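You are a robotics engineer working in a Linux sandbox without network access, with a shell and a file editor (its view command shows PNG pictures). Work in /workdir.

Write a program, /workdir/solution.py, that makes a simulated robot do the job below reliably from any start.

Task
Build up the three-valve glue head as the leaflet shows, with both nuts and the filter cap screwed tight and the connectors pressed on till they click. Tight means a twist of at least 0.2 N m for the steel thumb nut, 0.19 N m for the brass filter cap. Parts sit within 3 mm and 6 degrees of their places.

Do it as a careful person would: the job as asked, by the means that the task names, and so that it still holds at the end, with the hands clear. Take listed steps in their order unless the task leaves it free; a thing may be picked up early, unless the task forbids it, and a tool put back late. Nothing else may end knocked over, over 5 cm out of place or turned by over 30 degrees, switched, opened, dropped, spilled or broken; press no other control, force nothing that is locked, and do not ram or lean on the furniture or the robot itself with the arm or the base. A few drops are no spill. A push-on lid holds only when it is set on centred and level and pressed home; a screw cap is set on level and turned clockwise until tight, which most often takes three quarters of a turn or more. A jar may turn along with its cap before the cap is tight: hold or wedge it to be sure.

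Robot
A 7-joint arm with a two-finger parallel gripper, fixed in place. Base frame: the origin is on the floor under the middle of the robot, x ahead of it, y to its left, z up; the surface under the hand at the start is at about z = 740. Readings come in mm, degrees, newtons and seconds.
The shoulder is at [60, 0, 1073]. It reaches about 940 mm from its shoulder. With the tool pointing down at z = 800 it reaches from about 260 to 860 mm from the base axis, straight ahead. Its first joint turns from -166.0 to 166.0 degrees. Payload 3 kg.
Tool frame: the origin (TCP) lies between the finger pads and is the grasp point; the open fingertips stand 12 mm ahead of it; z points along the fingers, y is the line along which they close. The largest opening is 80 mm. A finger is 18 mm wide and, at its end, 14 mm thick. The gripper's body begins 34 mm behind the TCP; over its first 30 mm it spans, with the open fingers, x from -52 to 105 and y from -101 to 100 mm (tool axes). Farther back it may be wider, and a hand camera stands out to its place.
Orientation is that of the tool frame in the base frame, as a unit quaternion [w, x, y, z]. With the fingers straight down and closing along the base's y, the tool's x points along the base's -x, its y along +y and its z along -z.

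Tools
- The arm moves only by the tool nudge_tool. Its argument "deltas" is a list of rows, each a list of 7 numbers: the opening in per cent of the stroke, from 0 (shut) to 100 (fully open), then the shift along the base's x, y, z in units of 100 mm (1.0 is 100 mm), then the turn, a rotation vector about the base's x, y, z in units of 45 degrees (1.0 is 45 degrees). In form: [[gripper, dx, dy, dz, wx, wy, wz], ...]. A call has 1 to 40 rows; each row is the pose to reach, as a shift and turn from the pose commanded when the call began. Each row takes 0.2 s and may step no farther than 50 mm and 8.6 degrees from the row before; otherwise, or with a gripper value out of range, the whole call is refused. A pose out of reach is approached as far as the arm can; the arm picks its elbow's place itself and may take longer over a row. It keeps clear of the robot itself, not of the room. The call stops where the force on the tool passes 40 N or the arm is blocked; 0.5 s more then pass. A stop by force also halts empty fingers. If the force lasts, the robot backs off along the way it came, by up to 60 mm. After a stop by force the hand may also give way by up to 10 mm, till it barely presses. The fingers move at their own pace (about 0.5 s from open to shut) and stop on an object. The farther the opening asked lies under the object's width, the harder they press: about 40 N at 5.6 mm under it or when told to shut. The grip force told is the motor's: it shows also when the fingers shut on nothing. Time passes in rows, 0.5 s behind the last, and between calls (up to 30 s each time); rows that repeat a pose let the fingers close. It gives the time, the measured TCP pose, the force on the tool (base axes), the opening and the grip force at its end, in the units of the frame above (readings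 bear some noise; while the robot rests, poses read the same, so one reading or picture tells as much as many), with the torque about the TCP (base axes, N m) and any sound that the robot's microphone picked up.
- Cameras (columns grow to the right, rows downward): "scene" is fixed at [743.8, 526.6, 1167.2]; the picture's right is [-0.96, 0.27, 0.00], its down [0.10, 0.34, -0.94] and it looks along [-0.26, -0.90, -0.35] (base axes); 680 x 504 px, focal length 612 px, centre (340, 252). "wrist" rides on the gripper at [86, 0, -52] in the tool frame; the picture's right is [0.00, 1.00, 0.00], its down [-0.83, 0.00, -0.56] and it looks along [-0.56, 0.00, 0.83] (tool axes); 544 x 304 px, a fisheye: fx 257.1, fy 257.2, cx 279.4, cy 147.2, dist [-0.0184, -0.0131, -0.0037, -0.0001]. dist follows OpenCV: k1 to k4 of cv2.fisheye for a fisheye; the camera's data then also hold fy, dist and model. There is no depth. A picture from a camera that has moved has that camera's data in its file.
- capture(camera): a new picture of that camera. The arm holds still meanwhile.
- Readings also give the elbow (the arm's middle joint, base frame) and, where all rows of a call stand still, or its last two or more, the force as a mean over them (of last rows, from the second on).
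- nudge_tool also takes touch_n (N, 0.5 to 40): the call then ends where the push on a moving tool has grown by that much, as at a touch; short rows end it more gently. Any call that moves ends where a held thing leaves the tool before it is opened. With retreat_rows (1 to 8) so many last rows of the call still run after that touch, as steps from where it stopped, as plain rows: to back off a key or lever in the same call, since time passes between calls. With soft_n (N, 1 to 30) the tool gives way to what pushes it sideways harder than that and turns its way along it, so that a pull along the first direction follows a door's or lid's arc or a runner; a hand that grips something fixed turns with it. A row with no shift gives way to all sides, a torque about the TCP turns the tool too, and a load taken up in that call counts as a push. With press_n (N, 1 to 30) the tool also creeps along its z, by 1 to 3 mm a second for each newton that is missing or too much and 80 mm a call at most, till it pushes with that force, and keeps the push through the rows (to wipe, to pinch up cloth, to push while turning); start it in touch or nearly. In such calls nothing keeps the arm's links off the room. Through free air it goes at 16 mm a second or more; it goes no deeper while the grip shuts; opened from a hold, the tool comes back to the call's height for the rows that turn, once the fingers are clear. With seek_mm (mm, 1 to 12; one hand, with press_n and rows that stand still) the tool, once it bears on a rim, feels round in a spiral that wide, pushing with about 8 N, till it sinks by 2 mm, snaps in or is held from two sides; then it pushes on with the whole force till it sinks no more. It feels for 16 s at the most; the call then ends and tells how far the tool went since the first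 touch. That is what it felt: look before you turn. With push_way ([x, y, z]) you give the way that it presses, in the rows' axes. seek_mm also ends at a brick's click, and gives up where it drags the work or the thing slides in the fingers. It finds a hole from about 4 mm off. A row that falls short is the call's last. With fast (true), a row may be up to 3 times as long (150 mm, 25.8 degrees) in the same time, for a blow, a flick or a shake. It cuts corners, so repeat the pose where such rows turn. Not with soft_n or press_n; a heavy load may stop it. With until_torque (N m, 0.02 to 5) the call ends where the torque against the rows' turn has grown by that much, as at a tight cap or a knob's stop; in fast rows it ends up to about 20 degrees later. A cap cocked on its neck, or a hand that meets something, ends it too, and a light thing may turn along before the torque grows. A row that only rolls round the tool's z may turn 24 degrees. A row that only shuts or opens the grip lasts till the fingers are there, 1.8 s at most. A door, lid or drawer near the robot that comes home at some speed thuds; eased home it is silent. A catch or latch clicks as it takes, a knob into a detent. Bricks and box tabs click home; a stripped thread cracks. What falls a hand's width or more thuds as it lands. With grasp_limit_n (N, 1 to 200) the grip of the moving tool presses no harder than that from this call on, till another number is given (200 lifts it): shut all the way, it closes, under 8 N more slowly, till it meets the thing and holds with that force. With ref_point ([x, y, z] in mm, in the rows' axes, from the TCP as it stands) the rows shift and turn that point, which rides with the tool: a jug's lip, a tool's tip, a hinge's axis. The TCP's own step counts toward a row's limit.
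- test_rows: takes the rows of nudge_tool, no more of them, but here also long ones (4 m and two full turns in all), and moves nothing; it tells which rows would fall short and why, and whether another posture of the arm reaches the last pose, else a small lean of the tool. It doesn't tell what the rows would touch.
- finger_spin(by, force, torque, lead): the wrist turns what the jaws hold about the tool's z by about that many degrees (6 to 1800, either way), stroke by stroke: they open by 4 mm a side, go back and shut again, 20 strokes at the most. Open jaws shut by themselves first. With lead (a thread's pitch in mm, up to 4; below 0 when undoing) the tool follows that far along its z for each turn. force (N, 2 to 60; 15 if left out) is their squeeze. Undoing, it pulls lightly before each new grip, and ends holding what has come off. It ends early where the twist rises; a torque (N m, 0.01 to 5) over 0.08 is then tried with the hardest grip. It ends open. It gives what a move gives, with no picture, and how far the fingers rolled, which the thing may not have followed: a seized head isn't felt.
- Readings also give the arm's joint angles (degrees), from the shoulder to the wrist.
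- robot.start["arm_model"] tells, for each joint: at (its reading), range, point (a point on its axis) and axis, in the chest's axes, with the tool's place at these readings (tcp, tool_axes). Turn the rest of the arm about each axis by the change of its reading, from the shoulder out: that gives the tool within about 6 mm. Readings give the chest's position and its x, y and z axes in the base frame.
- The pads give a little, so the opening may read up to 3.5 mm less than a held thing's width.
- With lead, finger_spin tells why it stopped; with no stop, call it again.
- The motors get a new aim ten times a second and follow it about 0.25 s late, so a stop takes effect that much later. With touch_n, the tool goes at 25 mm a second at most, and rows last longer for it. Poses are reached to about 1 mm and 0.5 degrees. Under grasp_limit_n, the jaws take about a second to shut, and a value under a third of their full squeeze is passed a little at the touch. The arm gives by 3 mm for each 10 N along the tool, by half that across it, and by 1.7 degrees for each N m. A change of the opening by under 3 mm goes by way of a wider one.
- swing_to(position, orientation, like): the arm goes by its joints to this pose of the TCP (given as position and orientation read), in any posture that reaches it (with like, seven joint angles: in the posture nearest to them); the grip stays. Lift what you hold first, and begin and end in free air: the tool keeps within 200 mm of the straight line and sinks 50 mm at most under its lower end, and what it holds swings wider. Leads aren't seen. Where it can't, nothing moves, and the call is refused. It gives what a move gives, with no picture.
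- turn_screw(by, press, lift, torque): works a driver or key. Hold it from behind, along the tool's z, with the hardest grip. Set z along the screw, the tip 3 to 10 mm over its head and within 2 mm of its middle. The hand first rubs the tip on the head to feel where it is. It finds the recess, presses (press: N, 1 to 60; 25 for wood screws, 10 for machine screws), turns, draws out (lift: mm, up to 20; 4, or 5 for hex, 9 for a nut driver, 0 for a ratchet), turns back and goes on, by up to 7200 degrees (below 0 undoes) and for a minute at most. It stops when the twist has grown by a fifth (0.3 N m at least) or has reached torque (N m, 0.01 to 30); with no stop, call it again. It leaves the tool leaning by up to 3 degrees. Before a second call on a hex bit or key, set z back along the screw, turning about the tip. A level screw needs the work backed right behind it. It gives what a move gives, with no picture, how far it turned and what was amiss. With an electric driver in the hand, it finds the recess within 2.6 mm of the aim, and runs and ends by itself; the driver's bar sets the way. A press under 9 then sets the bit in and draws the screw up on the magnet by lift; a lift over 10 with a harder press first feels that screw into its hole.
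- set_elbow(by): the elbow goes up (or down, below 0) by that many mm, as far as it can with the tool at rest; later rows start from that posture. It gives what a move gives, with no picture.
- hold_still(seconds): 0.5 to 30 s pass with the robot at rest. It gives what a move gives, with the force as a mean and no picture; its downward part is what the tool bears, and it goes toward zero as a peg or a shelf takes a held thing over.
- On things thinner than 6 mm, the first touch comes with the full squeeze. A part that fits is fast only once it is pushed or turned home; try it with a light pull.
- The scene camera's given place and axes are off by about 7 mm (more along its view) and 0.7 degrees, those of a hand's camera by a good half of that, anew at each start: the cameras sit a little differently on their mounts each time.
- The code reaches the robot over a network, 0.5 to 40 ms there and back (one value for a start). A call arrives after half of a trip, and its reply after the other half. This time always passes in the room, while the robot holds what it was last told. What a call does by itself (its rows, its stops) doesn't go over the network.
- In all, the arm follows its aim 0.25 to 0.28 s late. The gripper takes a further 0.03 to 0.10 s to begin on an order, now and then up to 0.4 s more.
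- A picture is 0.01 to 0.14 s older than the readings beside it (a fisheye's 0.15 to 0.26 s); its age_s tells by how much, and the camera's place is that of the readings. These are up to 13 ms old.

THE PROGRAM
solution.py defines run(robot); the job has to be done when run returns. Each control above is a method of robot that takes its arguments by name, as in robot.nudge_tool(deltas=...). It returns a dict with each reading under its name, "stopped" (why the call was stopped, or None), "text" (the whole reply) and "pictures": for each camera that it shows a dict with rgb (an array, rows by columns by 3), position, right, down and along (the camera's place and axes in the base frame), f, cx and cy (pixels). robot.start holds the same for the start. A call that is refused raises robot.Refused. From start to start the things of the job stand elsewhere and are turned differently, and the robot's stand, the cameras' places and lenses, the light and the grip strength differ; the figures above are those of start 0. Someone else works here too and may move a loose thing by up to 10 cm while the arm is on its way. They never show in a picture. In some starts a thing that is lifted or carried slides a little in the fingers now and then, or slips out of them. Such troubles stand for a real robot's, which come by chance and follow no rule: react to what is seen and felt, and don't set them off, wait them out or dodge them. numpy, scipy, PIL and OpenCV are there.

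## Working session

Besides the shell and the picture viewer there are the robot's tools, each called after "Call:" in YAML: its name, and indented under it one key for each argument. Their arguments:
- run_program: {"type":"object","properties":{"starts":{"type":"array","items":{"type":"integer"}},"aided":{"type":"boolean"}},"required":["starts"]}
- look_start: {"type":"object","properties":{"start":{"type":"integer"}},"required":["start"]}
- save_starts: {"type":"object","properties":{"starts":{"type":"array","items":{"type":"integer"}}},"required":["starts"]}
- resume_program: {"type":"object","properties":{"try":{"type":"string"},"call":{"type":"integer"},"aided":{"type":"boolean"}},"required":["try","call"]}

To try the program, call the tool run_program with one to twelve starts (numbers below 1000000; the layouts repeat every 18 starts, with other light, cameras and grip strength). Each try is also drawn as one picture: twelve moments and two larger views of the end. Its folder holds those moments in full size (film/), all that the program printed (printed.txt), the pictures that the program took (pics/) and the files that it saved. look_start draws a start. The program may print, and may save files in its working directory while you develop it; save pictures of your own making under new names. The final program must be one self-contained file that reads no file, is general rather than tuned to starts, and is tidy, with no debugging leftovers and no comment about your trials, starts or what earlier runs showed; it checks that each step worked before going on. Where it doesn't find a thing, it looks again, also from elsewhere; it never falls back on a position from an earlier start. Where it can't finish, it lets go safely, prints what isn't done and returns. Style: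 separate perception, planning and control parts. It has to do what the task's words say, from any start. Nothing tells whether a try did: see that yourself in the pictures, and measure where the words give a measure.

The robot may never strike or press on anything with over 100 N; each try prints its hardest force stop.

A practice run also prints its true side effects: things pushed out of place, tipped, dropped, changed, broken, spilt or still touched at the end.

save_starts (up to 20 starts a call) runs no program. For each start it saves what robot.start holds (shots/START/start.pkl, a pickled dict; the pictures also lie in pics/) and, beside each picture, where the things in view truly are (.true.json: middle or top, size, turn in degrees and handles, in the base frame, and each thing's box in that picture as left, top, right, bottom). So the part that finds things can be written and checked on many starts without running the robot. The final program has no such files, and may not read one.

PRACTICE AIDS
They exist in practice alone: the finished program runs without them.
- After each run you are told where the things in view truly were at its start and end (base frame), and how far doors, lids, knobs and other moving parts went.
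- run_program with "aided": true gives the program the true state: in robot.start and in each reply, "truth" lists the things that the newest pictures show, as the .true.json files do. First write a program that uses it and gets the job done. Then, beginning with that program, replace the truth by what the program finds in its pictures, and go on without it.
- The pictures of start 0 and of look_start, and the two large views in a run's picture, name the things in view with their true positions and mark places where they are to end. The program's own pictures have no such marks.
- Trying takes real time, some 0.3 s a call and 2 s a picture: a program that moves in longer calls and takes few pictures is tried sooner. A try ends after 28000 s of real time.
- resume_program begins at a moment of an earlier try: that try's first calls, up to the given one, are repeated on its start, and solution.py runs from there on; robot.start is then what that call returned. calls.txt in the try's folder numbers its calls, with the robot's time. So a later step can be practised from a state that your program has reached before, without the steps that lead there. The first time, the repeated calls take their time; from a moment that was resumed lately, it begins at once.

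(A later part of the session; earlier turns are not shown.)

```bash
cd /workdir/dev; cat p4_bench.py p5_plan.py
```

```text
# ----------------------------------------------------------------------------------------------
# Perception: what stands where on the bench
# ----------------------------------------------------------------------------------------------

# Which of the six numbers of a twist are free for a thing on a level, and for one between the pads (tool frame).
ON_LEVEL = np.array([1, 1, 0, 0, 0, 1.0])
BETWEEN_PADS = np.array([1, 0, 1, 0, 1, 0.0])

# How far off a thing may seem to be as long as it is not known how the camera sits.
UNALIGNED = (8, 8, 4, 0.5, 0.5, 1.5)


def bench_bearing(view):
    """The direction in which the view shows the table top within the arm's reach, or None."""
    points = lattice(range(-700, 701, 20), range(-700, 701, 20), [TABLE])
    points = points[np.abs(np.hypot(points[:, 0], points[:, 1]) - 500) < 200]
    pixels = view.project(points)
    green = sample(view.shows('table'), pixels) * view.frames(pixels)
    return bearing(green @ points) if green.sum() > 100 else None


def rough_fit(body, views, others=()):
    """Fits the body to views whose camera is not yet aligned, and gives its share of edges in each view by itself."""
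    fit(body, views, 10 * ON_LEVEL, others, off=8)
    shares = [fit(Body(body.kind, body.pose), [view], UNALIGNED, others, off=6)
              for view in views if view.sees(body.points).mean() > 0.3]
    return np.mean(shares) if shares else 0.0


def find_manifold(views):
    """Seeks the manifold's bright top, then slides the whole shape along it, either way round, to fit the edges."""
    evidence = Evidence('deck', views, [])
    spots = evidence.hints(np.eye(4), 900, 900, TABLE + DECK, lambda p: abs(np.hypot(p[..., 0], p[..., 1]) - 580) < 280)
    best, found = 0.3, None
    for score, deck in evidence.matches(spots, [Rest('deck')], TABLE + DECK)[:4]:
        fit(deck, views, 10 * ON_LEVEL, off=10)
        middle = deck.shape.middle[0]
        for slide, flip in itertools.product(range(-40, 41, 10), (0, 180)):
            body = Body('manifold', deck.pose @ shift(middle + slide) @ turn(Z, flip) @ shift(-middle, 0, -DECK))
            merit = rough_fit(body, views) ** 2 * (score + 0.3)
            if merit > best:
                best, found = merit, body
    return found


def align_camera(close, wide, manifold):
    """Learns how the camera sits, and the manifold's exact place, from close views all round it and wider ones.

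    Gives the share of the manifold's outline that then lies on edges in the close views.
    """
    usable = []
    for view in close:
        trials = [Body('manifold', shift(*offset) @ manifold.pose) for offset in lattice(*[range(-18, 19, 9)] * 2, [0])]
        shares = [fit(body, [view], UNALIGNED, off=6) for body in trials]
        best = trials[int(np.argmax(shares))]
        if fit(best, [view], UNALIGNED) > 0.45:
            view.wobble = inverse(view.pose) @ manifold.pose @ inverse(best.pose) @ view.pose
            usable.append(view)
    if len(usable) < 3:
        return 0.0
    calibrate(usable, [manifold], [15 * ON_LEVEL], spans=(2, 4, 3, 2))
    calibrate(usable + wide, [manifold], [15 * ON_LEVEL], spans=(3, 2, 1.5))
    return fit(manifold, usable, 0 * ON_LEVEL, off=0)


def match_leaflet(views, manifold, poses, margin):
    """The leaflet at that pose at which its lower border best has paper on the inside and table on the outside.

    Also gives the share of the border for which a view shows so.
    """
    def seen(colour, grow):
        half = LEAFLET_HALF_WIDTH + grow
        border = np.vstack([lattice(np.linspace(-half, half, 15), [0], [-grow]),
                            lattice((-half, half), [0], (20, 45, 70))])
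        points = apply(LEAFLET_LEAN, border) @ poses[:, :3, :3].transpose(0, 2, 1) + poses[:, None, :3, 3]
        return np.array([sample(view.shows(colour) * view.free([manifold]), view.project(points),
                                border=cv2.BORDER_CONSTANT) for view in views])

    votes = seen('thing', -margin) * seen('table', margin)
    best = (votes.max(0) + votes.mean(0)).mean(1).argmax()
    return Body('leaflet', poses[best]), votes[:, best].max(0).mean()


def find_leaflet(views, manifold):
    places = np.array([manifold.pose @ shift(*place) for place in lattice(range(-300, 351, 8), range(100, 451, 6))])
    leaflet, share = max((match_leaflet(views, manifold, places @ turn(Z, yaw), 7) for yaw in range(-24, 25, 2)),
                         key=lambda match: match[1])
    return leaflet if share > 0.5 and rough_fit(leaflet, views, [manifold]) > 0.3 else None


def refine_leaflet(views, manifold, leaflet):
    moves = lattice(range(-20, 21, 2), range(-20, 21, 2), np.arange(-3, 3.1, 0.5))
    return match_leaflet(views, manifold, np.array([leaflet.pose @ shift(x, y) @ turn(Z, yaw) for x, y, yaw in moves]), 3)[0]


def map_ground(views, frame, known):
    """Heights over the table, on a 5 mm grid in the frame, of the walls and of whatever else no known body explains.

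    A room is convex, so there is no wall between the robot and the table top that was seen.
    Also gives where on that grid a part may lie.
    """
    pitch = 5
    size = np.array(Room.SIZE) // pitch
    cells = lattice(range(size[0]), range(size[1]), [0]) * pitch + (*Room.LOW + pitch / 2, 0)
    layers = [np.dstack([view.shows('table'), view.shows('thing')]) * view.free(known)[..., None] for view in views]

    def votes(height):
        points = apply(frame, cells + height * Z).reshape(*size, 3)
        return sum(sample(layer, view.project(points), border=cv2.BORDER_CONSTANT) > 0.6
                   for view, layer in zip(views, layers))

    def hull(spots):
        return cv2.fillConvexPoly(np.zeros(size, np.uint8), cv2.convexHull(np.int32(spots[:, ::-1])), 1) > 0

    green, other = np.moveaxis(votes(0), 2, 0)
    labels = ndimage.label(ndimage.binary_opening(green > 2 * other, iterations=3))[0]
    top = np.argwhere(labels == 1 + np.bincount(labels.ravel(), minlength=2)[1:].argmax())
    stand = (apply(inverse(frame), SHOULDER + 200 * spokes(12))[:, :2] - Room.LOW) / pitch
    clutter = (other > 0) & hull(top)
    bulky = ndimage.binary_dilation(ndimage.binary_opening(clutter & (green == 0), iterations=7), iterations=5)
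    ground = np.zeros(size)
    for seen, assumed, breadth in ((0, 30, 2), (30, 60, 2), (60, 120, 5), (120, 280, 7)):
        clutter = ndimage.binary_opening(clutter & (votes(seen)[..., 0] == 0), iterations=breadth)
        ground[clutter] = assumed
    ground[~hull(np.vstack([top, stand]))] = 1000
    return ground, ndimage.binary_erosion(hull(top), iterations=2) & ~bulky


def look_alikes(body):
    """The body, and poses of it that a rough match of silhouettes does not tell from its own."""
    moves = [np.eye(4)]
    if body.kind in ('bar', 'rack'):
        moves += [shift(x) for x in (-20, -10, 10, 20)]
    elif body.kind in PERIODS and tilt_of(body.pose) % 170 < 20:
        moves += [turn(Z, yaw) for yaw in (90, 180, 270)]
    return [Body(body.kind, body.pose @ move) for move in moves]


def refit(body, views, others, starts, doubt, frame=None):
    """The best fit of the body from several first poses, and the share of its outline that found an edge."""
    trials = [Body(body.kind, start) for start in starts]
    shares = [fit(trial, views, doubt, others, off=3, frame=frame) for trial in trials]
    best = int(np.argmax(np.array(shares) - 0.05 * (np.arange(len(shares)) > 0)))
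    return trials[best], shares[best]


def slide_in_hand(body, view, others):
    """How a held body has slid between the pads, as a move in the tool's frame; None if it has stayed put."""
    def trial(move, doubt):
        frame = view.tool @ move
        moved = Body(body.kind, frame @ inverse(view.tool) @ body.pose)
        share = fit(moved, [view], doubt, others, frame=frame)
        slide = twist_of(inverse(view.tool) @ moved.pose @ inverse(body.pose) @ view.tool) * BETWEEN_PADS
        return share - 0.003 * abs(slide[4]) - 0.02 * np.linalg.norm(slide[:3]), slide

    still = trial(np.eye(4), (1, 0.7, 1, 0.1, 0.5, 0.5))[0]
    best, slide = max((trial(shift(x, 0, z) @ turn(Y, pitch), (1.5, 0.7, 1.5, 0.1, 3, 0.5))
                       for x, z, pitch in lattice((-5, 0, 5), (-4, 0, 4, 8), range(-24, 25, 8))), key=lambda t: t[0])
    return nudged(np.eye(4), slide) if best > max(0.35, still + 0.1) else None


class Bench:
    """What is known of the things on the bench.

    fitted: the bodies on their seats, by kind and number of the seat.
    suspects: for each kind, places where a picture hinted at one without showing it for sure.
    phantoms: bodies that were seen where the fingers then found nothing.
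    """
    SEARCH_ORDER = ('bar', 'cap', 'tube', 'seal', 'rack', 'coil', 'connector', 'nut', 'filter', 'plunger')
    CONVINCING, CONFIRMING, SUSPICIOUS = 0.45, 0.27, 0.2

    def __init__(self, manifold, leaflet, views):
        self.manifold, self.leaflet, self.leaflet_home = manifold, leaflet, leaflet.middle
        self.loose, self.fitted, self.suspects, self.phantoms = [], {}, {}, []
        self.chart(views)

    @property
    def bodies(self):
        return [self.manifold, self.leaflet, *self.loose, *self.fitted.values()]

    def besides(self, body):
        return [other for other in self.bodies if other is not body]

    def chart(self, views):
        self.ground, self.top = map_ground(views, self.manifold.pose, self.bodies)

    def room(self, without=None):
        return Room(self.manifold.pose, self.ground, self.besides(without))

    def seat(self, kind, index):
        if kind == 'connector' and ('coil', index) in self.fitted:
            return self.fitted['coil', index].pose @ SOCKET
        return self.manifold.pose @ PARTS[kind].seats[index]

    def built_up_to(self, kind):
        """What will stand on the bench for good when the turn has come for the last part of the kind."""
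        earlier = STEPS[:STEPS.index((kind, len(PARTS[kind].seats) - 1))]
        return [self.manifold, self.leaflet, *self.of_kind('rack'), *[Body(step[0], self.seat(*step)) for step in earlier]]

    def add(self, body):
        """Counts the body as loose, and strikes from the map the patch that it made there while it was unknown."""
        cells = lattice(*map(range, self.top.shape)) * 5 + Room.LOW
        near = np.linalg.norm(cells - apply(inverse(self.manifold.pose), body.middle)[:2], axis=1) < body.shape.radius + 35
        self.ground[near.reshape(self.top.shape) & self.top] = 0
        self.loose.append(body)

    def on_table(self, points):
        cells = (apply(inverse(self.manifold.pose), points)[..., :2] - Room.LOW) // 5
        cells = np.clip(cells.astype(int), 0, np.subtract(self.top.shape, 1))
        return self.top[cells[..., 0], cells[..., 1]]

    def of_kind(self, kind):
        return [b for b in self.loose if b.kind == kind]

    def missing(self, kind):
        count = len(PARTS[kind].seats) if kind in PARTS else 1
        return count - sum(b.kind == kind for b in self.bodies)

    def is_clear(self, body):
        """Whether the body's core lies outside all that is known."""
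        core = (body.points + 2 * body.middle) / 3
        return all(other.shape.clearance(apply(inverse(other.pose), core)).min() > 0
                   for other in self.bodies + self.phantoms)

    def confirm(self, body, views):
        """Takes the exact place of a loose body from the views. False if they don't show it there."""
        others = self.besides(body)
        evidence, trials = Evidence(body.kind, views, others), look_alikes(body)
        merits = [evidence.merit(trial, fit(trial, views, (2, 2, 0, 0, 0, 4), others)) for trial in trials]
        best = int(np.argmax(np.array(merits) - 0.05 * (np.arange(len(trials)) > 0)))
        if merits[best] > self.CONFIRMING:
            body.pose = trials[best].pose
        return merits[best] > self.CONFIRMING

    def review(self, views):
        """Forgets the loose things that the views have in plain sight and do not show where they were."""
        for body in list(self.loose):
            clear = [view for view in views if view.scale(body.middle) > 0.7
                     and view.sees(body.points[body.points[:, 2] >= body.middle[2]], self.besides(body)).mean() > 0.9]
            if clear and not self.confirm(body, clear):
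                self.loose.remove(body)

    def candidates(self, kind, views, area, spins, level):
        """Bodies of the kind that the views show in the area, each with its merit, the best first."""
        evidence = Evidence(kind, views, self.bodies)
        rests = [Rest(kind, spin) for spin in spins]
        spots = evidence.hints(*area, level + np.mean([rest.height for rest in rests]), self.on_table)
        tried, found = [], []
        for _, match in evidence.matches(spots, rests, level):
            same = any(np.linalg.norm(match.middle - b.middle) < 5 and abs(match.pose[2] - b.pose[2]).max() < 0.1
                       for b in tried)
            if not same and len(tried) < 3 * len(rests) + 3 * self.missing(kind):
                tried.append(match)
                for body in look_alikes(match):
                    if fit(body, views, (5, 5, 0, 0, 0, 10), self.bodies, off=4) > 0.3:
                        merit = evidence.merit(body, fit(body, views, 3 * ON_LEVEL, self.bodies))
                        found.append((merit - 0.05 * (tilt_of(body.pose) > 135), body))
        return sorted(found, key=lambda entry: -entry[0])

    def search(self, views, area, tumbled=False):
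        """Adds the missing things that the views show in the area (a frame and two half widths)."""
        for kind in self.SEARCH_ORDER:
            if kind == 'plunger':
                self.stock_rack(views)
            spins = [np.eye(4)] * (kind != 'plunger') + (PARTS[kind].lies if tumbled and kind in PARTS else [])
            if views and spins and self.missing(kind):
                for merit, body in self.candidates(kind, views, area, spins, TABLE):
                    if merit > self.SUSPICIOUS and self.missing(kind) and self.is_clear(body):
                        if merit > self.CONVINCING:
                            self.add(body)
                        else:
                            self.suspects.setdefault(kind, []).append(body.middle)

    def stock_rack(self, views):
        for rack, slot in itertools.product(self.of_kind('rack'), RACK_SLOTS):
            body = Body('plunger', rack.pose @ slot)
            if self.missing('plunger') and all(distance(b.pose, body.pose) > 10 for b in self.of_kind('plunger')):
                if fit(body, views, ON_LEVEL, self.bodies, off=2) > 0.5:
                    self.loose.append(body)

    def on_seat(self, kind, index, views):
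        """The part as the views show it on or just over its seat, or None."""
        seat = self.seat(kind, index)
        body, share = refit(Body(kind, seat), views, self.bodies, [shift(z=up) @ seat for up in (0, 4, 8, 12)],
                            (0.5, 0.5, 3, 1.5, 1.5, 4), seat)
        return body if share > self.CONVINCING and body.place[2] > seat[2, 3] - 3 else None

    def sits_right(self, body, index):
        error = twist_of(inverse(self.seat(body.kind, index)) @ body.pose)
        twisted = body.kind in PERIODS and abs(error[5]) > 2.5
        return not twisted and np.linalg.norm(error[:3]) < 2.2 and np.linalg.norm(error[3:5]) < 4.5

    def enter(self, body, index):
        """Counts the body as fitted. A coil keeps the turn that it was seen to have, for its connector's sake."""
        seat = self.seat(body.kind, index)
        twist = twist_of(inverse(seat) @ body.pose)[5] if body.kind == 'coil' else 0
        self.fitted[body.kind, index] = Body(body.kind, seat @ turn(Z, twist))

    def locate_coil(self, index, view, held):
        coil = self.fitted['coil', index]
        seen, share = refit(coil, [view], [*self.besides(coil), held], [coil.pose], (0.5, 0.5, 0.2, 0.2, 0.2, 2), coil.pose)
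        if share > 0.4:
            coil.pose = seen.pose

# ----------------------------------------------------------------------------------------------
# Planning: reach, room, routes and grasps
# ----------------------------------------------------------------------------------------------

SHOULDER = np.array([60.0, 0.0, 1073.0])
UPPER_ARM, FOREARM, WRIST_BACK, WRIST_ASIDE = 326.6, 392.8, 207.0, 88.0
DOWN = np.diag([-1.0, 1.0, -1.0, 1.0])
ROLL_RANGE = (-207.0, 117.0)
BITE, SNUG = 6.0, 8.0

# The arm's outer links as balls: how far each lies along the forearm and along the sixth joint's axis from the wrist.
BALL_RADIUS = 53.0
FOREARM_BALLS = np.array([(0, -3), (0, 40), (0, 80), (60, 0), (60, 65), (120, 0), (120, 50), (180, 15), (240, 0)])


def stance_of(pose):
    """A tool pose as six numbers: its place, its lean from straight down and its roll, near the last joint's angle."""
    along, joint = pose[:3, 2], Posture(pose).last_joint
    lean = unit([along[1], -along[0], 0]) * angle_between(along, -Z)
    roll = bearing(pose[:3, 3] - SHOULDER) - yaw_of(turn(lean, -1) @ pose @ DOWN)
    return np.r_[pose[:3, 3], lean[:2], joint + wrap(roll - joint)]


def pose_of(stance):
    yaw = bearing(stance[:3] - SHOULDER) - stance[5]
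    return shift(*stance[:3]) @ turn([*stance[3:5], 0], 1) @ turn(Z, yaw) @ DOWN


class Posture:
    """The arm at a tool pose with its elbow up; or, given the last joint's reading, as it really stands.

    stretch: the distance from shoulder to wrist. bend: how much more steeply than the forearm the tool points down.
    """

    def __init__(self, pose, last_joint=None):
        along = pose[:3, 2]
        flange = pose[:3, 3] - WRIST_BACK * along
        ahead = unit(np.cross(along, np.cross(flange - SHOULDER, along)))
        for _ in range(3):
            line = flange - WRIST_ASIDE * ahead - SHOULDER
            stretch, out = np.linalg.norm(line), unit(line * (1, 1, 0))
            dip = np.arccos(np.clip((stretch ** 2 + FOREARM ** 2 - UPPER_ARM ** 2) / (2 * stretch * FOREARM), -1, 1))
            slope, pitch = bearing([line @ out, line[2]]) - np.degrees(dip) - 12, bearing([along @ out, along[2]])
            angle = np.radians(max(slope, pitch + 15))
            forearm = np.cos(angle) * out + np.sin(angle) * Z
            ahead = unit(forearm - (forearm @ along) * along)
        if last_joint is not None:
            ahead = -(pose @ turn(Z, -last_joint))[:3, 0]
        wrist = flange - WRIST_ASIDE * ahead
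        self.last_joint = wrap(45 - bearing(-ahead @ pose[:3, :3])) - 45
        self.stretch, self.bend = np.linalg.norm(wrist - SHOULDER), slope - pitch
        self.balls = np.vstack([wrist + FOREARM_BALLS @ [-forearm, np.cross(ahead, along)],
                                flange + np.outer((0, 40, 80), along)])


def strain(pose):
    """How awkward a tool pose is for the arm: 0 at ease, infinite out of reach."""
    posture = Posture(pose)
    stretch, bend, roll, twist = posture.stretch, posture.bend, posture.last_joint, abs(posture.last_joint + 45)
    if not (200 < stretch < UPPER_ARM + FOREARM - 1.5 and bend > -15 and ROLL_RANGE[0] < roll < ROLL_RANGE[1]):
        return np.inf
    excess = np.maximum(0, [260 - stretch, stretch - 690, stretch - 706, 15 - bend, twist - 115, twist - 142])
    return float(excess @ (0.5, 0.5, 2, 0.5, 0.25, 1.5))


class Room:
    """The heights of all that stands on and round the bench, as a map in the manifold's frame with 1 mm cells."""
    LOW, SIZE = np.array([-800, -700]), (1600, 1300)
    MARGINS = {6: 0.0, 4: 4.0, 2: 16.0, 1: 30.0, 0: 45.0}
    TRAVEL_MARGIN, TALLEST_LOOSE = 10, 50.0
    ARM_MARGIN, LEAST_ARM_MARGIN = 35.0, 7.0
    BLOCKS = lattice(range(-22, 23), range(-22, 23)).astype(int)

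    def __init__(self, frame, ground, bodies):
        self.frame, self.back = frame, inverse(frame)
        self.heights = cv2.resize(np.float32(ground), self.SIZE[::-1], interpolation=cv2.INTER_NEAREST)
        self.layers = {}
        for body in bodies:
            for solid in body.shape.solids:
                self.stamp(solid, self.back @ body.pose)

    def stamp(self, solid, pose):
        corners = apply(pose, solid.corners)
        spots = corners[:, :2] - self.LOW
        low = np.clip(np.floor(spots.min(0)).astype(int), 0, np.subtract(self.SIZE, 1))
        high = np.clip(np.ceil(spots.max(0)).astype(int) + 1, low + 1, self.SIZE)
        inside = np.zeros(high - low, np.uint8)
        cv2.fillConvexPoly(inside, cv2.convexHull(np.int32((spots - low)[:, ::-1] * 16)), 1, cv2.LINE_8, 4)
        x, y = np.ogrid[low[0]:high[0], low[1]:high[1]]
        roof = np.full(inside.shape, corners[:, 2].max())
        for plane in solid.planes:
            normal = pose[:3, :3] @ plane[:3]
            if normal[2] > 0.3:
                offset = plane[3] + normal @ (pose[:3, 3] - (*self.LOW, 0))
                roof = np.minimum(roof, (offset - normal[0] * x - normal[1] * y) / normal[2])
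        patch = self.heights[low[0]:high[0], low[1]:high[1]]
        np.maximum(patch, roof * inside, out=patch)

    def grown(self, margin):
        if margin not in self.layers:
            disc = cv2.getStructuringElement(cv2.MORPH_ELLIPSE, (2 * margin + 1,) * 2)
            self.layers[margin] = cv2.dilate(self.heights, disc)
        return self.layers[margin]

    def cloud(self, pose, points):
        """The map cells and the heights of points that ride with the tool."""
        local = apply(self.back @ pose, points)
        cells = np.clip((local[:, :2] - self.LOW + 0.5).astype(int), 0, np.subtract(self.SIZE, 1))
        return tuple(cells.T), local[:, 2]

    def coarse(self):
        return self.heights.reshape(self.SIZE[0] // 4, 4, -1, 4).max((1, 3))

    def under(self, balls):
        """For each of the arm's balls and each 4 mm block round it: the level distance and the height over it."""
        local = apply(self.back, balls)
        blocks = ((local[:, None, :2] - self.LOW) // 4).astype(int) + self.BLOCKS
        tops = self.coarse[tuple(np.moveaxis(np.clip(blocks, 0, np.subtract(self.coarse.shape, 1)), 2, 0))]
        return 4 * np.hypot(*self.BLOCKS.T), local[:, 2:] - tops

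    def arm_gap(self, balls):
        aside, over = self.under(balls)
        return np.hypot(aside, np.maximum(over, 0)).min() - BALL_RADIUS

    def cramp(self, pose, points):
        """A cost that grows as the way straight down to the pose gets narrow; infinite where it is blocked."""
        cells, heights = self.cloud(pose, points)
        cost = np.inf
        for margin in sorted(self.MARGINS):
            if (self.grown(margin)[cells] > heights).any():
                break
            cost = self.MARGINS[margin]
        gap = self.arm_gap(Posture(pose).balls) if cost < np.inf else 0
        return cost + 2 * max(0.0, self.ARM_MARGIN - gap) if gap > self.LEAST_ARM_MARGIN + 2 else np.inf

    def safe_height(self, pose, points):
        """The least height of the tool at which it can travel there, also over a part that was moved unseen."""
        cells, heights = self.cloud(pose, points)
        hand = (np.maximum(self.grown(self.TRAVEL_MARGIN)[cells], self.TALLEST_LOOSE) - heights).max()
        aside, over = self.under(Posture(pose).balls)
        dome = (BALL_RADIUS + self.ARM_MARGIN) ** 2 - aside ** 2
        return pose[2, 3] + max(hand + self.TRAVEL_MARGIN, (np.sqrt(dome[dome > 0]) - over[:, dome > 0]).max())

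    def ease(self, top, spots):
        """For spots on the table top (a mask with 5 mm cells): the room round them, and how handy they are."""
        room = 5 * cv2.distanceTransform(np.uint8((self.heights[::5, ::5] < 2) & top), cv2.DIST_L2, 5)
        room = room[tuple(np.array(self.cloud(np.eye(4), spots)[0]) // 5)]
        reach = np.hypot(*(spots - SHOULDER)[:, :2].T)
        return room, np.minimum(room, 140) - 0.5 * np.maximum(0, np.abs(reach - 520) - 90)

    def clearings(self, top, near):
        """A few spots on the table top with much room round them and at an easy reach."""
        spots = apply(self.frame, np.pad(np.argwhere(top) * 5 + self.LOW, ((0, 0), (0, 1))))
        room, merit = self.ease(top, spots)
        merit = np.where(room > 40, merit - 0.04 * np.linalg.norm(spots - near, axis=1), -np.inf)
        chosen = []
        while len(chosen) < 4 and merit.max(initial=-np.inf) > -np.inf:
            chosen.append(spots[merit.argmax()])
            merit[np.linalg.norm(spots - chosen[-1], axis=1) < 70] = -np.inf
        return chosen


def route(start, goal, room, points):
    """Legs from start to goal: straight up, across no higher than need be, straight down. None if there is no way."""
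    a, b = stance_of(start), stance_of(goal)
    length = np.hypot(*(b - a)[:2]) + 2 * (abs(b[5] - a[5]) + 2 * np.hypot(*(b - a)[3:5]))
    if length < 6:
        return [[start, goal]]
    along = np.linspace(0, length, int(length / 10) + 2)
    for pull in (0, 80, 160, 260):
        stances = a + np.outer(along / length, b - a)
        inward = unit((SHOULDER - stances[:, :3]) * (1, 1, 0))
        stances[:, :3] += inward * pull * np.sin(np.pi * along / length)[:, None]
        needs = np.array([room.safe_height(pose_of(s), points) for s in stances])
        slope = 0.7 * np.maximum(0, np.abs(along - along[:, None]) - 25)
        stances[:, 2] = np.maximum(stances[:, 2], (needs - slope).max(1))
        across = [pose_of(s) for s in stances]
        if stances[:, 2].max() < TABLE + 520 and all(np.isfinite(strain(p)) for p in across[2:-2]):
            return [[start, across[0]], across, [across[-1], goal]]
    return None


def outlook(camera, target, span, roll, pitch):
    """The tool pose from which the hand camera sees the target from so far off, clear of the fingers.

    camera: its pose in the tool frame. pitch: how far the hand tips to make it look more steeply down.
    """
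    pose = turn(Z, bearing(target - SHOULDER) - roll) @ turn(Y, pitch) @ DOWN
    return shift(*target - apply(pose @ camera, span * unit([0, -0.08, 1]))) @ pose
```

```bash
cd /workdir/dev; cat p5b_grasp.py p6_arm.py
```

```text
def fanned(kind):
    """The turns about its z that leave a part the same."""
    return [turn(Z, yaw) for yaw in range(0, 360, PERIODS.get(kind, 5))]


@functools.lru_cache(None)
def holds_of(kind):
    """Each way to hold a kind of part, as the tool's pose in its frame and the grip; from above first."""
    holds = []
    for lean, grip in itertools.product(sorted(range(-180, 180, 5), key=abs), PARTS[kind].grips):
        hold = grip.frame @ turn(Y, lean) @ DOWN @ shift(z=-BITE)
        if SHAPES[kind].clearance(apply(hold, hand_points(round(grip.width + SNUG)))).min() > 0:
            holds.append((hold, grip))
    return holds


def slant(pose):
    """The cost of a tool pose that leans, or whose fingers do not close along a level line."""
    lean, skew = angle_between(pose[:3, 2], -Z), abs(angle_between(pose[:3, 1], Z) - 90)
    return 0.6 * lean + 3 * skew if lean < 56 and skew < 16 else np.inf


def nearest_rest(kind, pose):
    """The rest into which a part settles from the pose, as its tilt, and how far it has to tip for that."""
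    def tip(spin):
        return angle_between(spin[2, :3], pose[2, :3]) if kind in PERIODS else abs(tilt_of(spin) - tilt_of(pose))

    spin = min([np.eye(4)] * (kind != 'plunger') + PARTS[kind].lies, key=tip)
    return tilt_of(spin), tip(spin)


class Grasp:
    """A pose of the tool at a part, with the opening of the fingers there and its cost."""

    def __init__(self, pose=None, opening=0, cost=np.inf):
        self.pose, self.opening, self.cost = pose, opening, cost


class Transfer:
    """One carry of a body: its grip, the tool's pose in its frame, and the grasps where it is taken and left."""

    def __init__(self, body=None, grip=None, hold=None, take=Grasp(), leave=Grasp()):
        self.body, self.grip, self.hold, self.take, self.leave = body, grip, hold, take, leave
        self.cost = take.cost + leave.cost


class Shove:
    """The shut fingertips bear on a point of a body and slide it along the table by the move."""
    OPENING = 2

    def __init__(self, body, contact, move):
        self.body, self.contact, self.move, self.start = body, contact, move, Grasp()

    def course(self, share=1.0):
        """The poses through which the body slides and turns over so much of the move."""
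        shape, step, contact, poses = self.body.shape, share * self.move / 8, self.contact, [self.body.pose]
        for _ in range(8):
            lever = (contact - apply(poses[-1], shape.middle)) * (1, 1, 0)
            spin = np.degrees(np.cross(lever, step)[2] / (lever @ lever + (0.55 * shape.radius) ** 2))
            poses.append(shift(*contact + step) @ turn(Z, spin) @ shift(*-contact) @ poses[-1])
            contact = contact + step
        return poses


def top_spots(body):
    """The middle of the body's top, and spots all round it a little inside its edge."""
    top = body.points[body.points[:, 2] > body.points[:, 2].max() - 2]
    middle = np.r_[(top.min(0) + top.max(0))[:2] / 2, top[:, 2].max()]
    rays = (top[np.unique((top @ spokes(8).T).argmax(0))] - middle) * (1, 1, 0)
    return [middle, *(middle + ray * max(0.6, 1 - 12 / np.linalg.norm(ray)) for ray in rays if np.linalg.norm(ray) > 6)]


def skew_of(kind, grip, hold):
    """By how much the pads are out of square with the part's sides."""
    closing = hold[:3, 1]
    square = grip.frame[:3, 1] if kind in PERIODS else closing * (1, 1, 0)
    return 90 - abs(90 - angle_between(square, closing))


def fingertips(pose, width):
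    """The height of the lowest corner of either finger's end, taken so far apart."""
    corners = apply(pose, lattice((-9, 9), (-1, 1), [12]) * (1, width / 2, 1))
    return corners[:, 2].reshape(2, 2).min(0)


class Planner:
    """Plans how a loose body gets to its seat. barred: tool poses that have proved to be out of reach."""
    DETOUR = 200.0

    def __init__(self, bench, body, seat, barred):
        self.bench, self.body, self.seat, self.barred = bench, body, seat, barred
        self.kind, self.part = body.kind, PARTS[body.kind]
        self.room = bench.room(without=body)
        yaws = (0, 10, -10, 20, -20) if self.kind in PERIODS else (0,)
        self.skews = [lattice(yaws, cants) for cants in ((0,), (5, -5, 10, -10, 15, -15))]

    def plan(self):
        """A transfer straight to the seat, or else one that leaves the part lying better."""
        best = self.direct()
        return best if best.body else self.aside()

    def aside(self):
        """A transfer to a clearing, gripped squarely if may be."""
        best = self.by_way_of_table(self.skews[0])
        return best if best.body else self.by_way_of_table(self.skews[1])

    def allows(self, pose):
        return not any(distance(pose, bar) < 30 and np.linalg.norm(gap(pose, bar)[1]) < 9 for bar in self.barred)

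    def choose(self, options, width, plays, roll=-45.0, pull=0.03):
        """The best grasp among poses with their costs. plays: how much wider than the part the fingers may open."""
        best = Grasp()
        options = [(cost + slant(pose), pose) for cost, pose in options]
        options = [(cost + strain(pose) + pull * abs(Posture(pose).last_joint - roll), pose)
                   for cost, pose in options if cost < np.inf]
        for cost, pose in sorted(options, key=lambda option: option[0]):
            if cost >= best.cost:
                break
            if self.allows(pose):
                for rank, play in enumerate(plays):
                    opening = round(width + play)
                    total = cost + 8 * rank + self.room.cramp(pose, hand_points(opening))
                    best = min(best, Grasp(pose, opening, total), key=lambda grasp: grasp.cost)
        return best

    def taking(self, hold, grip, skews=((0, 0),)):
        """The best grasp with the hold where the part is, and the hold that it gives with the fingertips off the ground.

        skews: by how much the hand may come askew to the part, turned about the upright and canted to one finger's side.
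        """
        best, floor = Grasp(), self.body.points[:, 2].min() + 1.8
        poses = [pose for pose in (self.body.pose @ spin @ hold for spin in fanned(self.kind)) if pose[2, 2] < -0.5]
        for yaw, cant in skews:
            plays = (SNUG + 0.7 * abs(yaw) + 0.3 * abs(cant),) if yaw or cant else (2 * SNUG, SNUG)
            options = []
            for pose in poses if 4 * abs(yaw) + 3 * abs(cant) < best.cost else ():
                pivot = shift(*apply(pose, BITE * Z))
                pose = pivot @ turn(Z, yaw) @ turn(np.cross(pose[:3, 1], Z), cant) @ inverse(pivot) @ pose
                lift = max(0.0, floor - fingertips(pose, grip.width + plays[0] + 2 * FINGER).min())
                if fingertips(pose, grip.width).max() + lift < pivot[2, 3] - 1.5:
                    options.append((grip.cost + 2 * lift + 4 * abs(yaw), shift(z=lift) @ pose))
            best = min(best, self.choose(options, grip.width, plays), key=lambda grasp: grasp.cost)
        return best, None if best.pose is None else inverse(self.body.pose) @ best.pose

    def seating(self, hold, grip, roll):
        """The best grasp with which the part, so held, is put on its seat."""
        pressed = self.part.thread or self.kind == 'connector'
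        if skew_of(self.kind, grip, hold) > 4 or pressed and angle_between(hold[:3, 2], -Z) > 2.5:
            return Grasp()
        options = [(0.0, self.seat @ spin @ hold) for spin in fanned(self.kind)]
        return self.choose(options, grip.width, (SNUG, SNUG - 3), *((-160.0, 0.15) if self.part.thread else (roll,)))

    def direct(self):
        best = Transfer()
        for hold, grip in holds_of(self.kind):
            if slant(hold) + grip.cost < best.cost:
                take, held = self.taking(hold, grip)
                if take.cost + slant(hold) < best.cost:
                    leave = self.seating(held, grip, stance_of(take.pose)[5])
                    best = min(best, Transfer(self.body, grip, held, take, leave), key=lambda t: t.cost)
        return best

    def lowerings(self, hold, grip):
        """Tool poses over the origin from which the part, so held, settles on a level, with their costs."""
        found = []
        for lean in range(-55, 56, 5):
            tool = turn(Y, lean) @ DOWN
            tilt, tip = nearest_rest(self.kind, tool @ inverse(hold))
            height = -apply(tool @ inverse(hold), self.body.shape.corners)[:, 2].min()
            fall = max(0.0, 1.5 - height - apply(tool, hand_points(round(grip.width)))[:, 2].min())
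            if fall < 9:
                cost = self.DETOUR + 150 * round(tilt / 90) + 3 * (tip + fall) + 200 * (tip > 21)
                found.append((cost, shift(z=height + fall) @ tool))
        return sorted(found, key=lambda option: option[0] + slant(option[1]))

    def laying(self, hold, grip):
        """The best grasp with which the part, so held, is set down where there is room, as upright as may be."""
        best = Grasp()
        for cost, tool in self.lowerings(hold, grip):
            if cost + slant(tool) < best.cost:
                poses = [shift(*spot) @ turn(Z, yaw) @ tool for spot in self.clearings for yaw in range(0, 360, 15)]
                leave = self.choose([(cost + self.prospect(pose @ inverse(hold)), pose) for pose in poses],
                                    grip.width, (2 * SNUG + skew_of(self.kind, grip, hold) / 3,))
                best = min(best, leave, key=lambda grasp: grasp.cost)
        return best

    def by_way_of_table(self, skews):
        options, best = [], Transfer()
        for hold, grip in holds_of(self.kind):
            take, held = self.taking(hold, grip, skews)
            for cost, tool in self.lowerings(held, grip)[:1] if take.cost < np.inf else ():
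                options.append((take.cost + cost + slant(tool), grip, held, take))
        for least, grip, held, take in sorted(options, key=lambda option: option[0]):
            if least < best.cost:
                best = min(best, Transfer(self.body, grip, held, take, self.laying(held, grip)), key=lambda t: t.cost)
        return best

    def within_grasp(self, limit=np.inf):
        return any(self.taking(hold, grip, skews)[0].cost < limit for skews in self.skews for hold, grip in holds_of(self.kind))

    def supposing(self, bodies=None, pose=None):
        """A planner for the part among other bodies, or at another pose."""
        other = copy.copy(self)
        other.body = self.body if pose is None else Body(self.kind, pose)
        other.room = self.room if bodies is None else Room(self.room.frame, self.bench.ground, bodies)
        return other

    def hindrance(self):
        """The nearest loose part without which this one could be gripped, or None."""
        others = self.bench.besides(self.body)
        movable = [body for body in others if body in self.bench.loose and body.kind not in ('rack', 'plunger')]
        for body in sorted(movable, key=lambda body: distance(body.pose, self.body.pose)):
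            rest = [other for other in others if other is not body]
            if distance(body.pose, self.body.pose) < 260 and self.supposing(rest).within_grasp():
                return body
        return None

    def easing(self):
        """A short push on the leaflet's near corner, back and inward, after which the part could be gripped; or None."""
        leaflet = self.bench.leaflet
        side = np.sign(apply(inverse(leaflet.pose), self.body.middle)[0])
        spot = apply(leaflet.pose, (side * (LEAFLET_HALF_WIDTH - 20), -14, 5))
        shove = Shove(leaflet, spot, leaflet.pose[:3, :3] @ (-23 * side, 40, 0))
        moved = Body('leaflet', shove.course(0.85)[-1])
        rest = [body for body in self.bench.besides(self.body) if body is not leaflet]
        if np.linalg.norm(moved.middle - self.bench.leaflet_home) < 42 and self.supposing([*rest, moved]).within_grasp():
            return shove if self.aim(shove, self.touches(spot), self.bench.room(without=leaflet)) else None
        return None

    def shoving(self):
        """A drag on the part's top that takes it to where it can be gripped, or else to where there is more room.

        Also tells which of the two it is.
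        """
        body, spots, fallback = self.body, top_spots(self.body), None
        moves = [turn(Z, yaw_of(self.room.frame) + heading)[:3, 0] * length
                 for length, heading in lattice((35, 80), range(0, 360, 30))]
        starts = [self.touches(spot + 1.5 * Z) for spot in spots]
        options = [(Shove(body, spot, move), poses) for spot, poses in zip(spots, starts) for move in moves if poses]
        goals = [body.middle] + [apply(shove.course()[-1], body.shape.middle) for shove, _ in options]
        gains = self.room.ease(self.bench.top, np.array(goals))[1]
        gains = gains[1:] - gains[0] - [0.2 * np.linalg.norm(shove.move) + 0.5 * poses[0].cost for shove, poses in options]
        for k in np.argsort(-gains):
            shove, poses = options[k]
            rubs = [np.count_nonzero(self.room.grown(1)[self.room.cloud(pose @ inverse(body.pose), body.points)[0]] > 1)
                    for pose in shove.course()]
            if max(rubs) <= rubs[0] and not rubs[-1] and self.aim(shove, poses, self.room):
                there = self.supposing(pose=shove.course()[-1])
                if any(there.taking(hold, grip)[0].cost < 150 for hold, grip in holds_of(self.kind)):
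                    return shove, True
                fallback = fallback or shove
        return fallback, False

    def touches(self, spot):
        """The best poses in which the lowest edge of the shut fingertips is at the spot."""
        found, points = [], hand_points(Shove.OPENING)
        for lean, yaw in lattice(range(-54, 55, 3), range(0, 360, 10)):
            tool = turn(Z, yaw_of(self.room.frame) + yaw) @ turn(Y, lean) @ DOWN
            pose = shift(*spot - apply(tool, (-9 * np.sign(lean), 0, 12))) @ tool
            cost = slant(pose) + self.whole_room.cramp(pose, points)
            if cost < np.inf and self.allows(pose):
                found.append(Grasp(pose, Shove.OPENING, cost + strain(pose)))
        return sorted((start for start in found if start.cost < np.inf), key=lambda start: start.cost)[:30]

    @staticmethod
    def aim(shove, starts, room):
        """Gives the shove that start from which the hand has the most room on its way. False if there is none."""
        for start in starts:
            if start.cost < shove.start.cost:
                way = [shift(*share * shove.move) @ start.pose for share in np.linspace(0.1, 1, 7)]
                cost = start.cost + strain(way[-1]) + max(room.cramp(pose, hand_points(start.opening)) for pose in way)
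                shove.start = min(shove.start, Grasp(start.pose, start.opening, cost), key=lambda grasp: grasp.cost)
        return shove.start.cost < np.inf

    def whole_room(self):
        return self.bench.room()

    def clearings(self):
        return self.room.clearings(self.bench.top, self.body.place)

    def upright_holds(self):
        return [(hold, grip) for hold, grip in holds_of(self.kind)
                if slant(hold) < 1 and self.seating(hold, grip, -45.0).cost < np.inf]

    def prospect(self, pose):
        """How awkward it will be to take the part again from the pose."""
        if tilt_of(pose) > 45:
            tipping = shift(*pose[:3, 3]) @ turn(Z, bearing(pose[:3, 2])) @ turn(Y, 45) @ DOWN
            return min(100.0, strain(tipping))
        if self.kind not in PERIODS:
            return 0.0
        return min([100.0] + [grip.cost + strain(pose @ spin @ hold)
                              for hold, grip in self.upright_holds for spin in fanned(self.kind)])


def free_sweep(room, pose, points):
    """The longest span of rolls through which the upright hand turns at the pose without touching anything."""
    rolls = np.arange(-170.0, 81.0, 5.0)
    stance = stance_of(pose)[:5]
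    labels, count = ndimage.label([room.cramp(pose_of(np.r_[stance, roll]), points) <= Room.MARGINS[4] for roll in rolls])
    if not count:
        return 0.0, 0.0
    span = rolls[labels == 1 + np.bincount(labels)[1:].argmax()]
    return span[0], span[-1]

# ----------------------------------------------------------------------------------------------
# Control: moving the arm
# ----------------------------------------------------------------------------------------------


class Trouble(Exception):
    """A step that did not work out."""


class OutOfReach(Trouble):
    """The arm cannot get to a pose; nothing has moved."""


class Slip(Trouble):
    """The part has left the fingers."""


def paced(poses, step, angle=8.0):
    """Rows along the poses (the first is where the tool is), none longer than step or turning more than angle."""
    gaps = [np.linalg.norm(gap(a, b), axis=1) for a, b in zip(poses, poses[1:])]
    clock = np.r_[0, np.cumsum([max(move / step, spin / angle) + 1e-6 for move, spin in gaps])]
    marks = np.interp(np.linspace(0, clock[-1], int(clock[-1]) + 2)[1:], clock, np.arange(len(poses)))
    firsts = np.minimum(marks.astype(int), len(poses) - 2)
    return [between(poses[k], poses[k + 1], mark - k) for k, mark in zip(firsts, marks)]


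class Arm:
    """The arm, the gripper and the hand camera. Moves are reckoned from the pose as it was last read."""
    COMPLIANCE = np.array([0.15, 0.15, 0.3])

    def __init__(self, robot):
        self.robot = robot
        self.reading = robot.start
        self.opening = self.width
        self.mount = Mount()
        self.camera = inverse(self.pose) @ View(robot.start['pictures']['wrist']).told
        self.loaded = False
        self.clicks = 0

    @property
    def pose(self):
        w, x, y, z = self.reading['orientation']
        pose = shift(*self.reading['position'])
        pose[:3, :3] = Rotation.from_quat([x, y, z, w]).as_matrix()
        return pose

    @property
    def width(self):
        return float(self.reading['width'])

    @property
    def force(self):
        return np.array(self.reading.get('mean force', self.reading['wrist_force']), float)

    @property
    def joints(self):
        return self.reading['joint angles']

    def rows(self, start, poses):
        """The poses as shifts and turns from start; a turn runs on past half a circle without a jump."""
        grip, rows, last = float(np.clip(self.opening / 0.8, 0, 100)), [], np.zeros(3)
        for move, spin in (gap(start, pose) for pose in poses):
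            last = min(spin, spin - 360 * unit(spin), key=lambda choice: np.linalg.norm(choice - last))
            rows.append([grip, *map(float, np.r_[move / 100, last / 45])])
        return rows

    def send(self, poses, **options):
        """Runs the rows, in as many calls as they need. False if one was stopped.

        A stop for a finger that comes off a part already let go is of no account.
        """
        start = self.pose
        while poses:
            turned = np.cumsum([np.linalg.norm(gap(a, b)[1]) for a, b in zip([start, *poses], poses[:40])])
            count = max(1, np.count_nonzero(turned < 170))
            try:
                self.reading = self.robot.nudge_tool(deltas=self.rows(start, poses[:count]), **options)
            except self.robot.Refused as refusal:
                raise Trouble(f'a move was refused ({refusal})') from refusal
            self.clicks += 'snap' in str(self.reading.get('heard'))
            parted = re.search(r'row (\d+).*left the tool', str(self.reading['stopped']))
            if self.loaded and (self.width < 4 or parted):
                raise Slip('the part slipped out of the fingers')
            if parted:
                row = min(int(parted[1]), count)
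                start, poses = self.pose, paced([self.pose, poses[row - 1]], 10) + poses[row:]
            elif self.reading['stopped']:
                return False
            else:
                start, poses = poses[count - 1], poses[count:]
        return True

    def move(self, goal, step=20.0, rest=0, **options):
        return self.send(paced([self.pose, goal], step) + [goal] * rest, **options)

    def rise(self, height, step=15.0, **options):
        return self.move(shift(z=height) @ self.pose, step, **options)

    def raise_elbow(self):
        """Brings the elbow back up where it has wandered aside, provided that the wrist is high enough to swing."""
        if abs(self.joints[2]) > 28 and Posture(self.pose, self.joints[6]).balls[0, 2] > TABLE + 270:
            self.reading = self.robot.set_elbow(by=200)

    def reaches(self, legs):
        """Asks the robot whether it can run along the legs."""
        poses = paced([self.pose, *itertools.chain(*legs)], 80, 25)[:39] + [legs[-1][-1]]
        return 'would fall short' not in self.robot.test_rows(deltas=self.rows(self.pose, poses))['text']

    def follow(self, legs):
        """Runs the legs of a route, slowly on the way up and down, and comes to rest at their ends."""
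        rows = []
        for leg, speed in zip(legs, (15, 25 if self.loaded else 42, 15)):
            if len(leg) > 2 or distance(*leg) > 1 or len(legs) == 1:
                rows += paced(leg, speed) + [leg[-1]]
        if not self.send(rows + rows[-1:]):
            raise Trouble(f'the arm was stopped on its way ({self.reading["stopped"]})')

    def settle(self, goal, slack=0.45):
        """Takes out the small error with which a pose is reached."""
        for _ in range(6):
            move, spin = gap(self.pose, goal)
            if np.hypot(*move[:2]) < slack and abs(move[2]) < 2 * slack and np.linalg.norm(spin) < 0.7:
                return
            if np.linalg.norm(self.force) > 6 or not self.move(between(self.pose, goal, 0.85), 10, rest=1):
                return

    def unload(self, keep=0.0):
        """Gives way to the force on the tool, so that nothing springs when the fingers open. keep: a push to leave."""
        if 'mean force' not in self.reading:
            self.send([self.pose] * 3)
        for _ in range(4):
            excess, axes = self.force - keep * Z, self.pose[:3, :3]
            if np.linalg.norm(excess) < 4:
                return
            self.move(shift(*0.8 * axes @ (self.COMPLIANCE * (excess @ axes))) @ self.pose, 3, rest=3)

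    def squeeze(self, force):
        """Shuts the fingers; a little higher up if they catch on something."""
        self.opening = 0.0
        if not self.send([self.pose] * 2, grasp_limit_n=force):
            self.rise(1, rest=5)

    def open(self, width):
        self.opening, self.loaded = width, False
        self.send([self.pose] * 2)

    def look(self):
        reply = self.robot.capture(camera='wrist')
        return View(reply['pictures']['wrist'], self.mount, self.pose, self.width)
```

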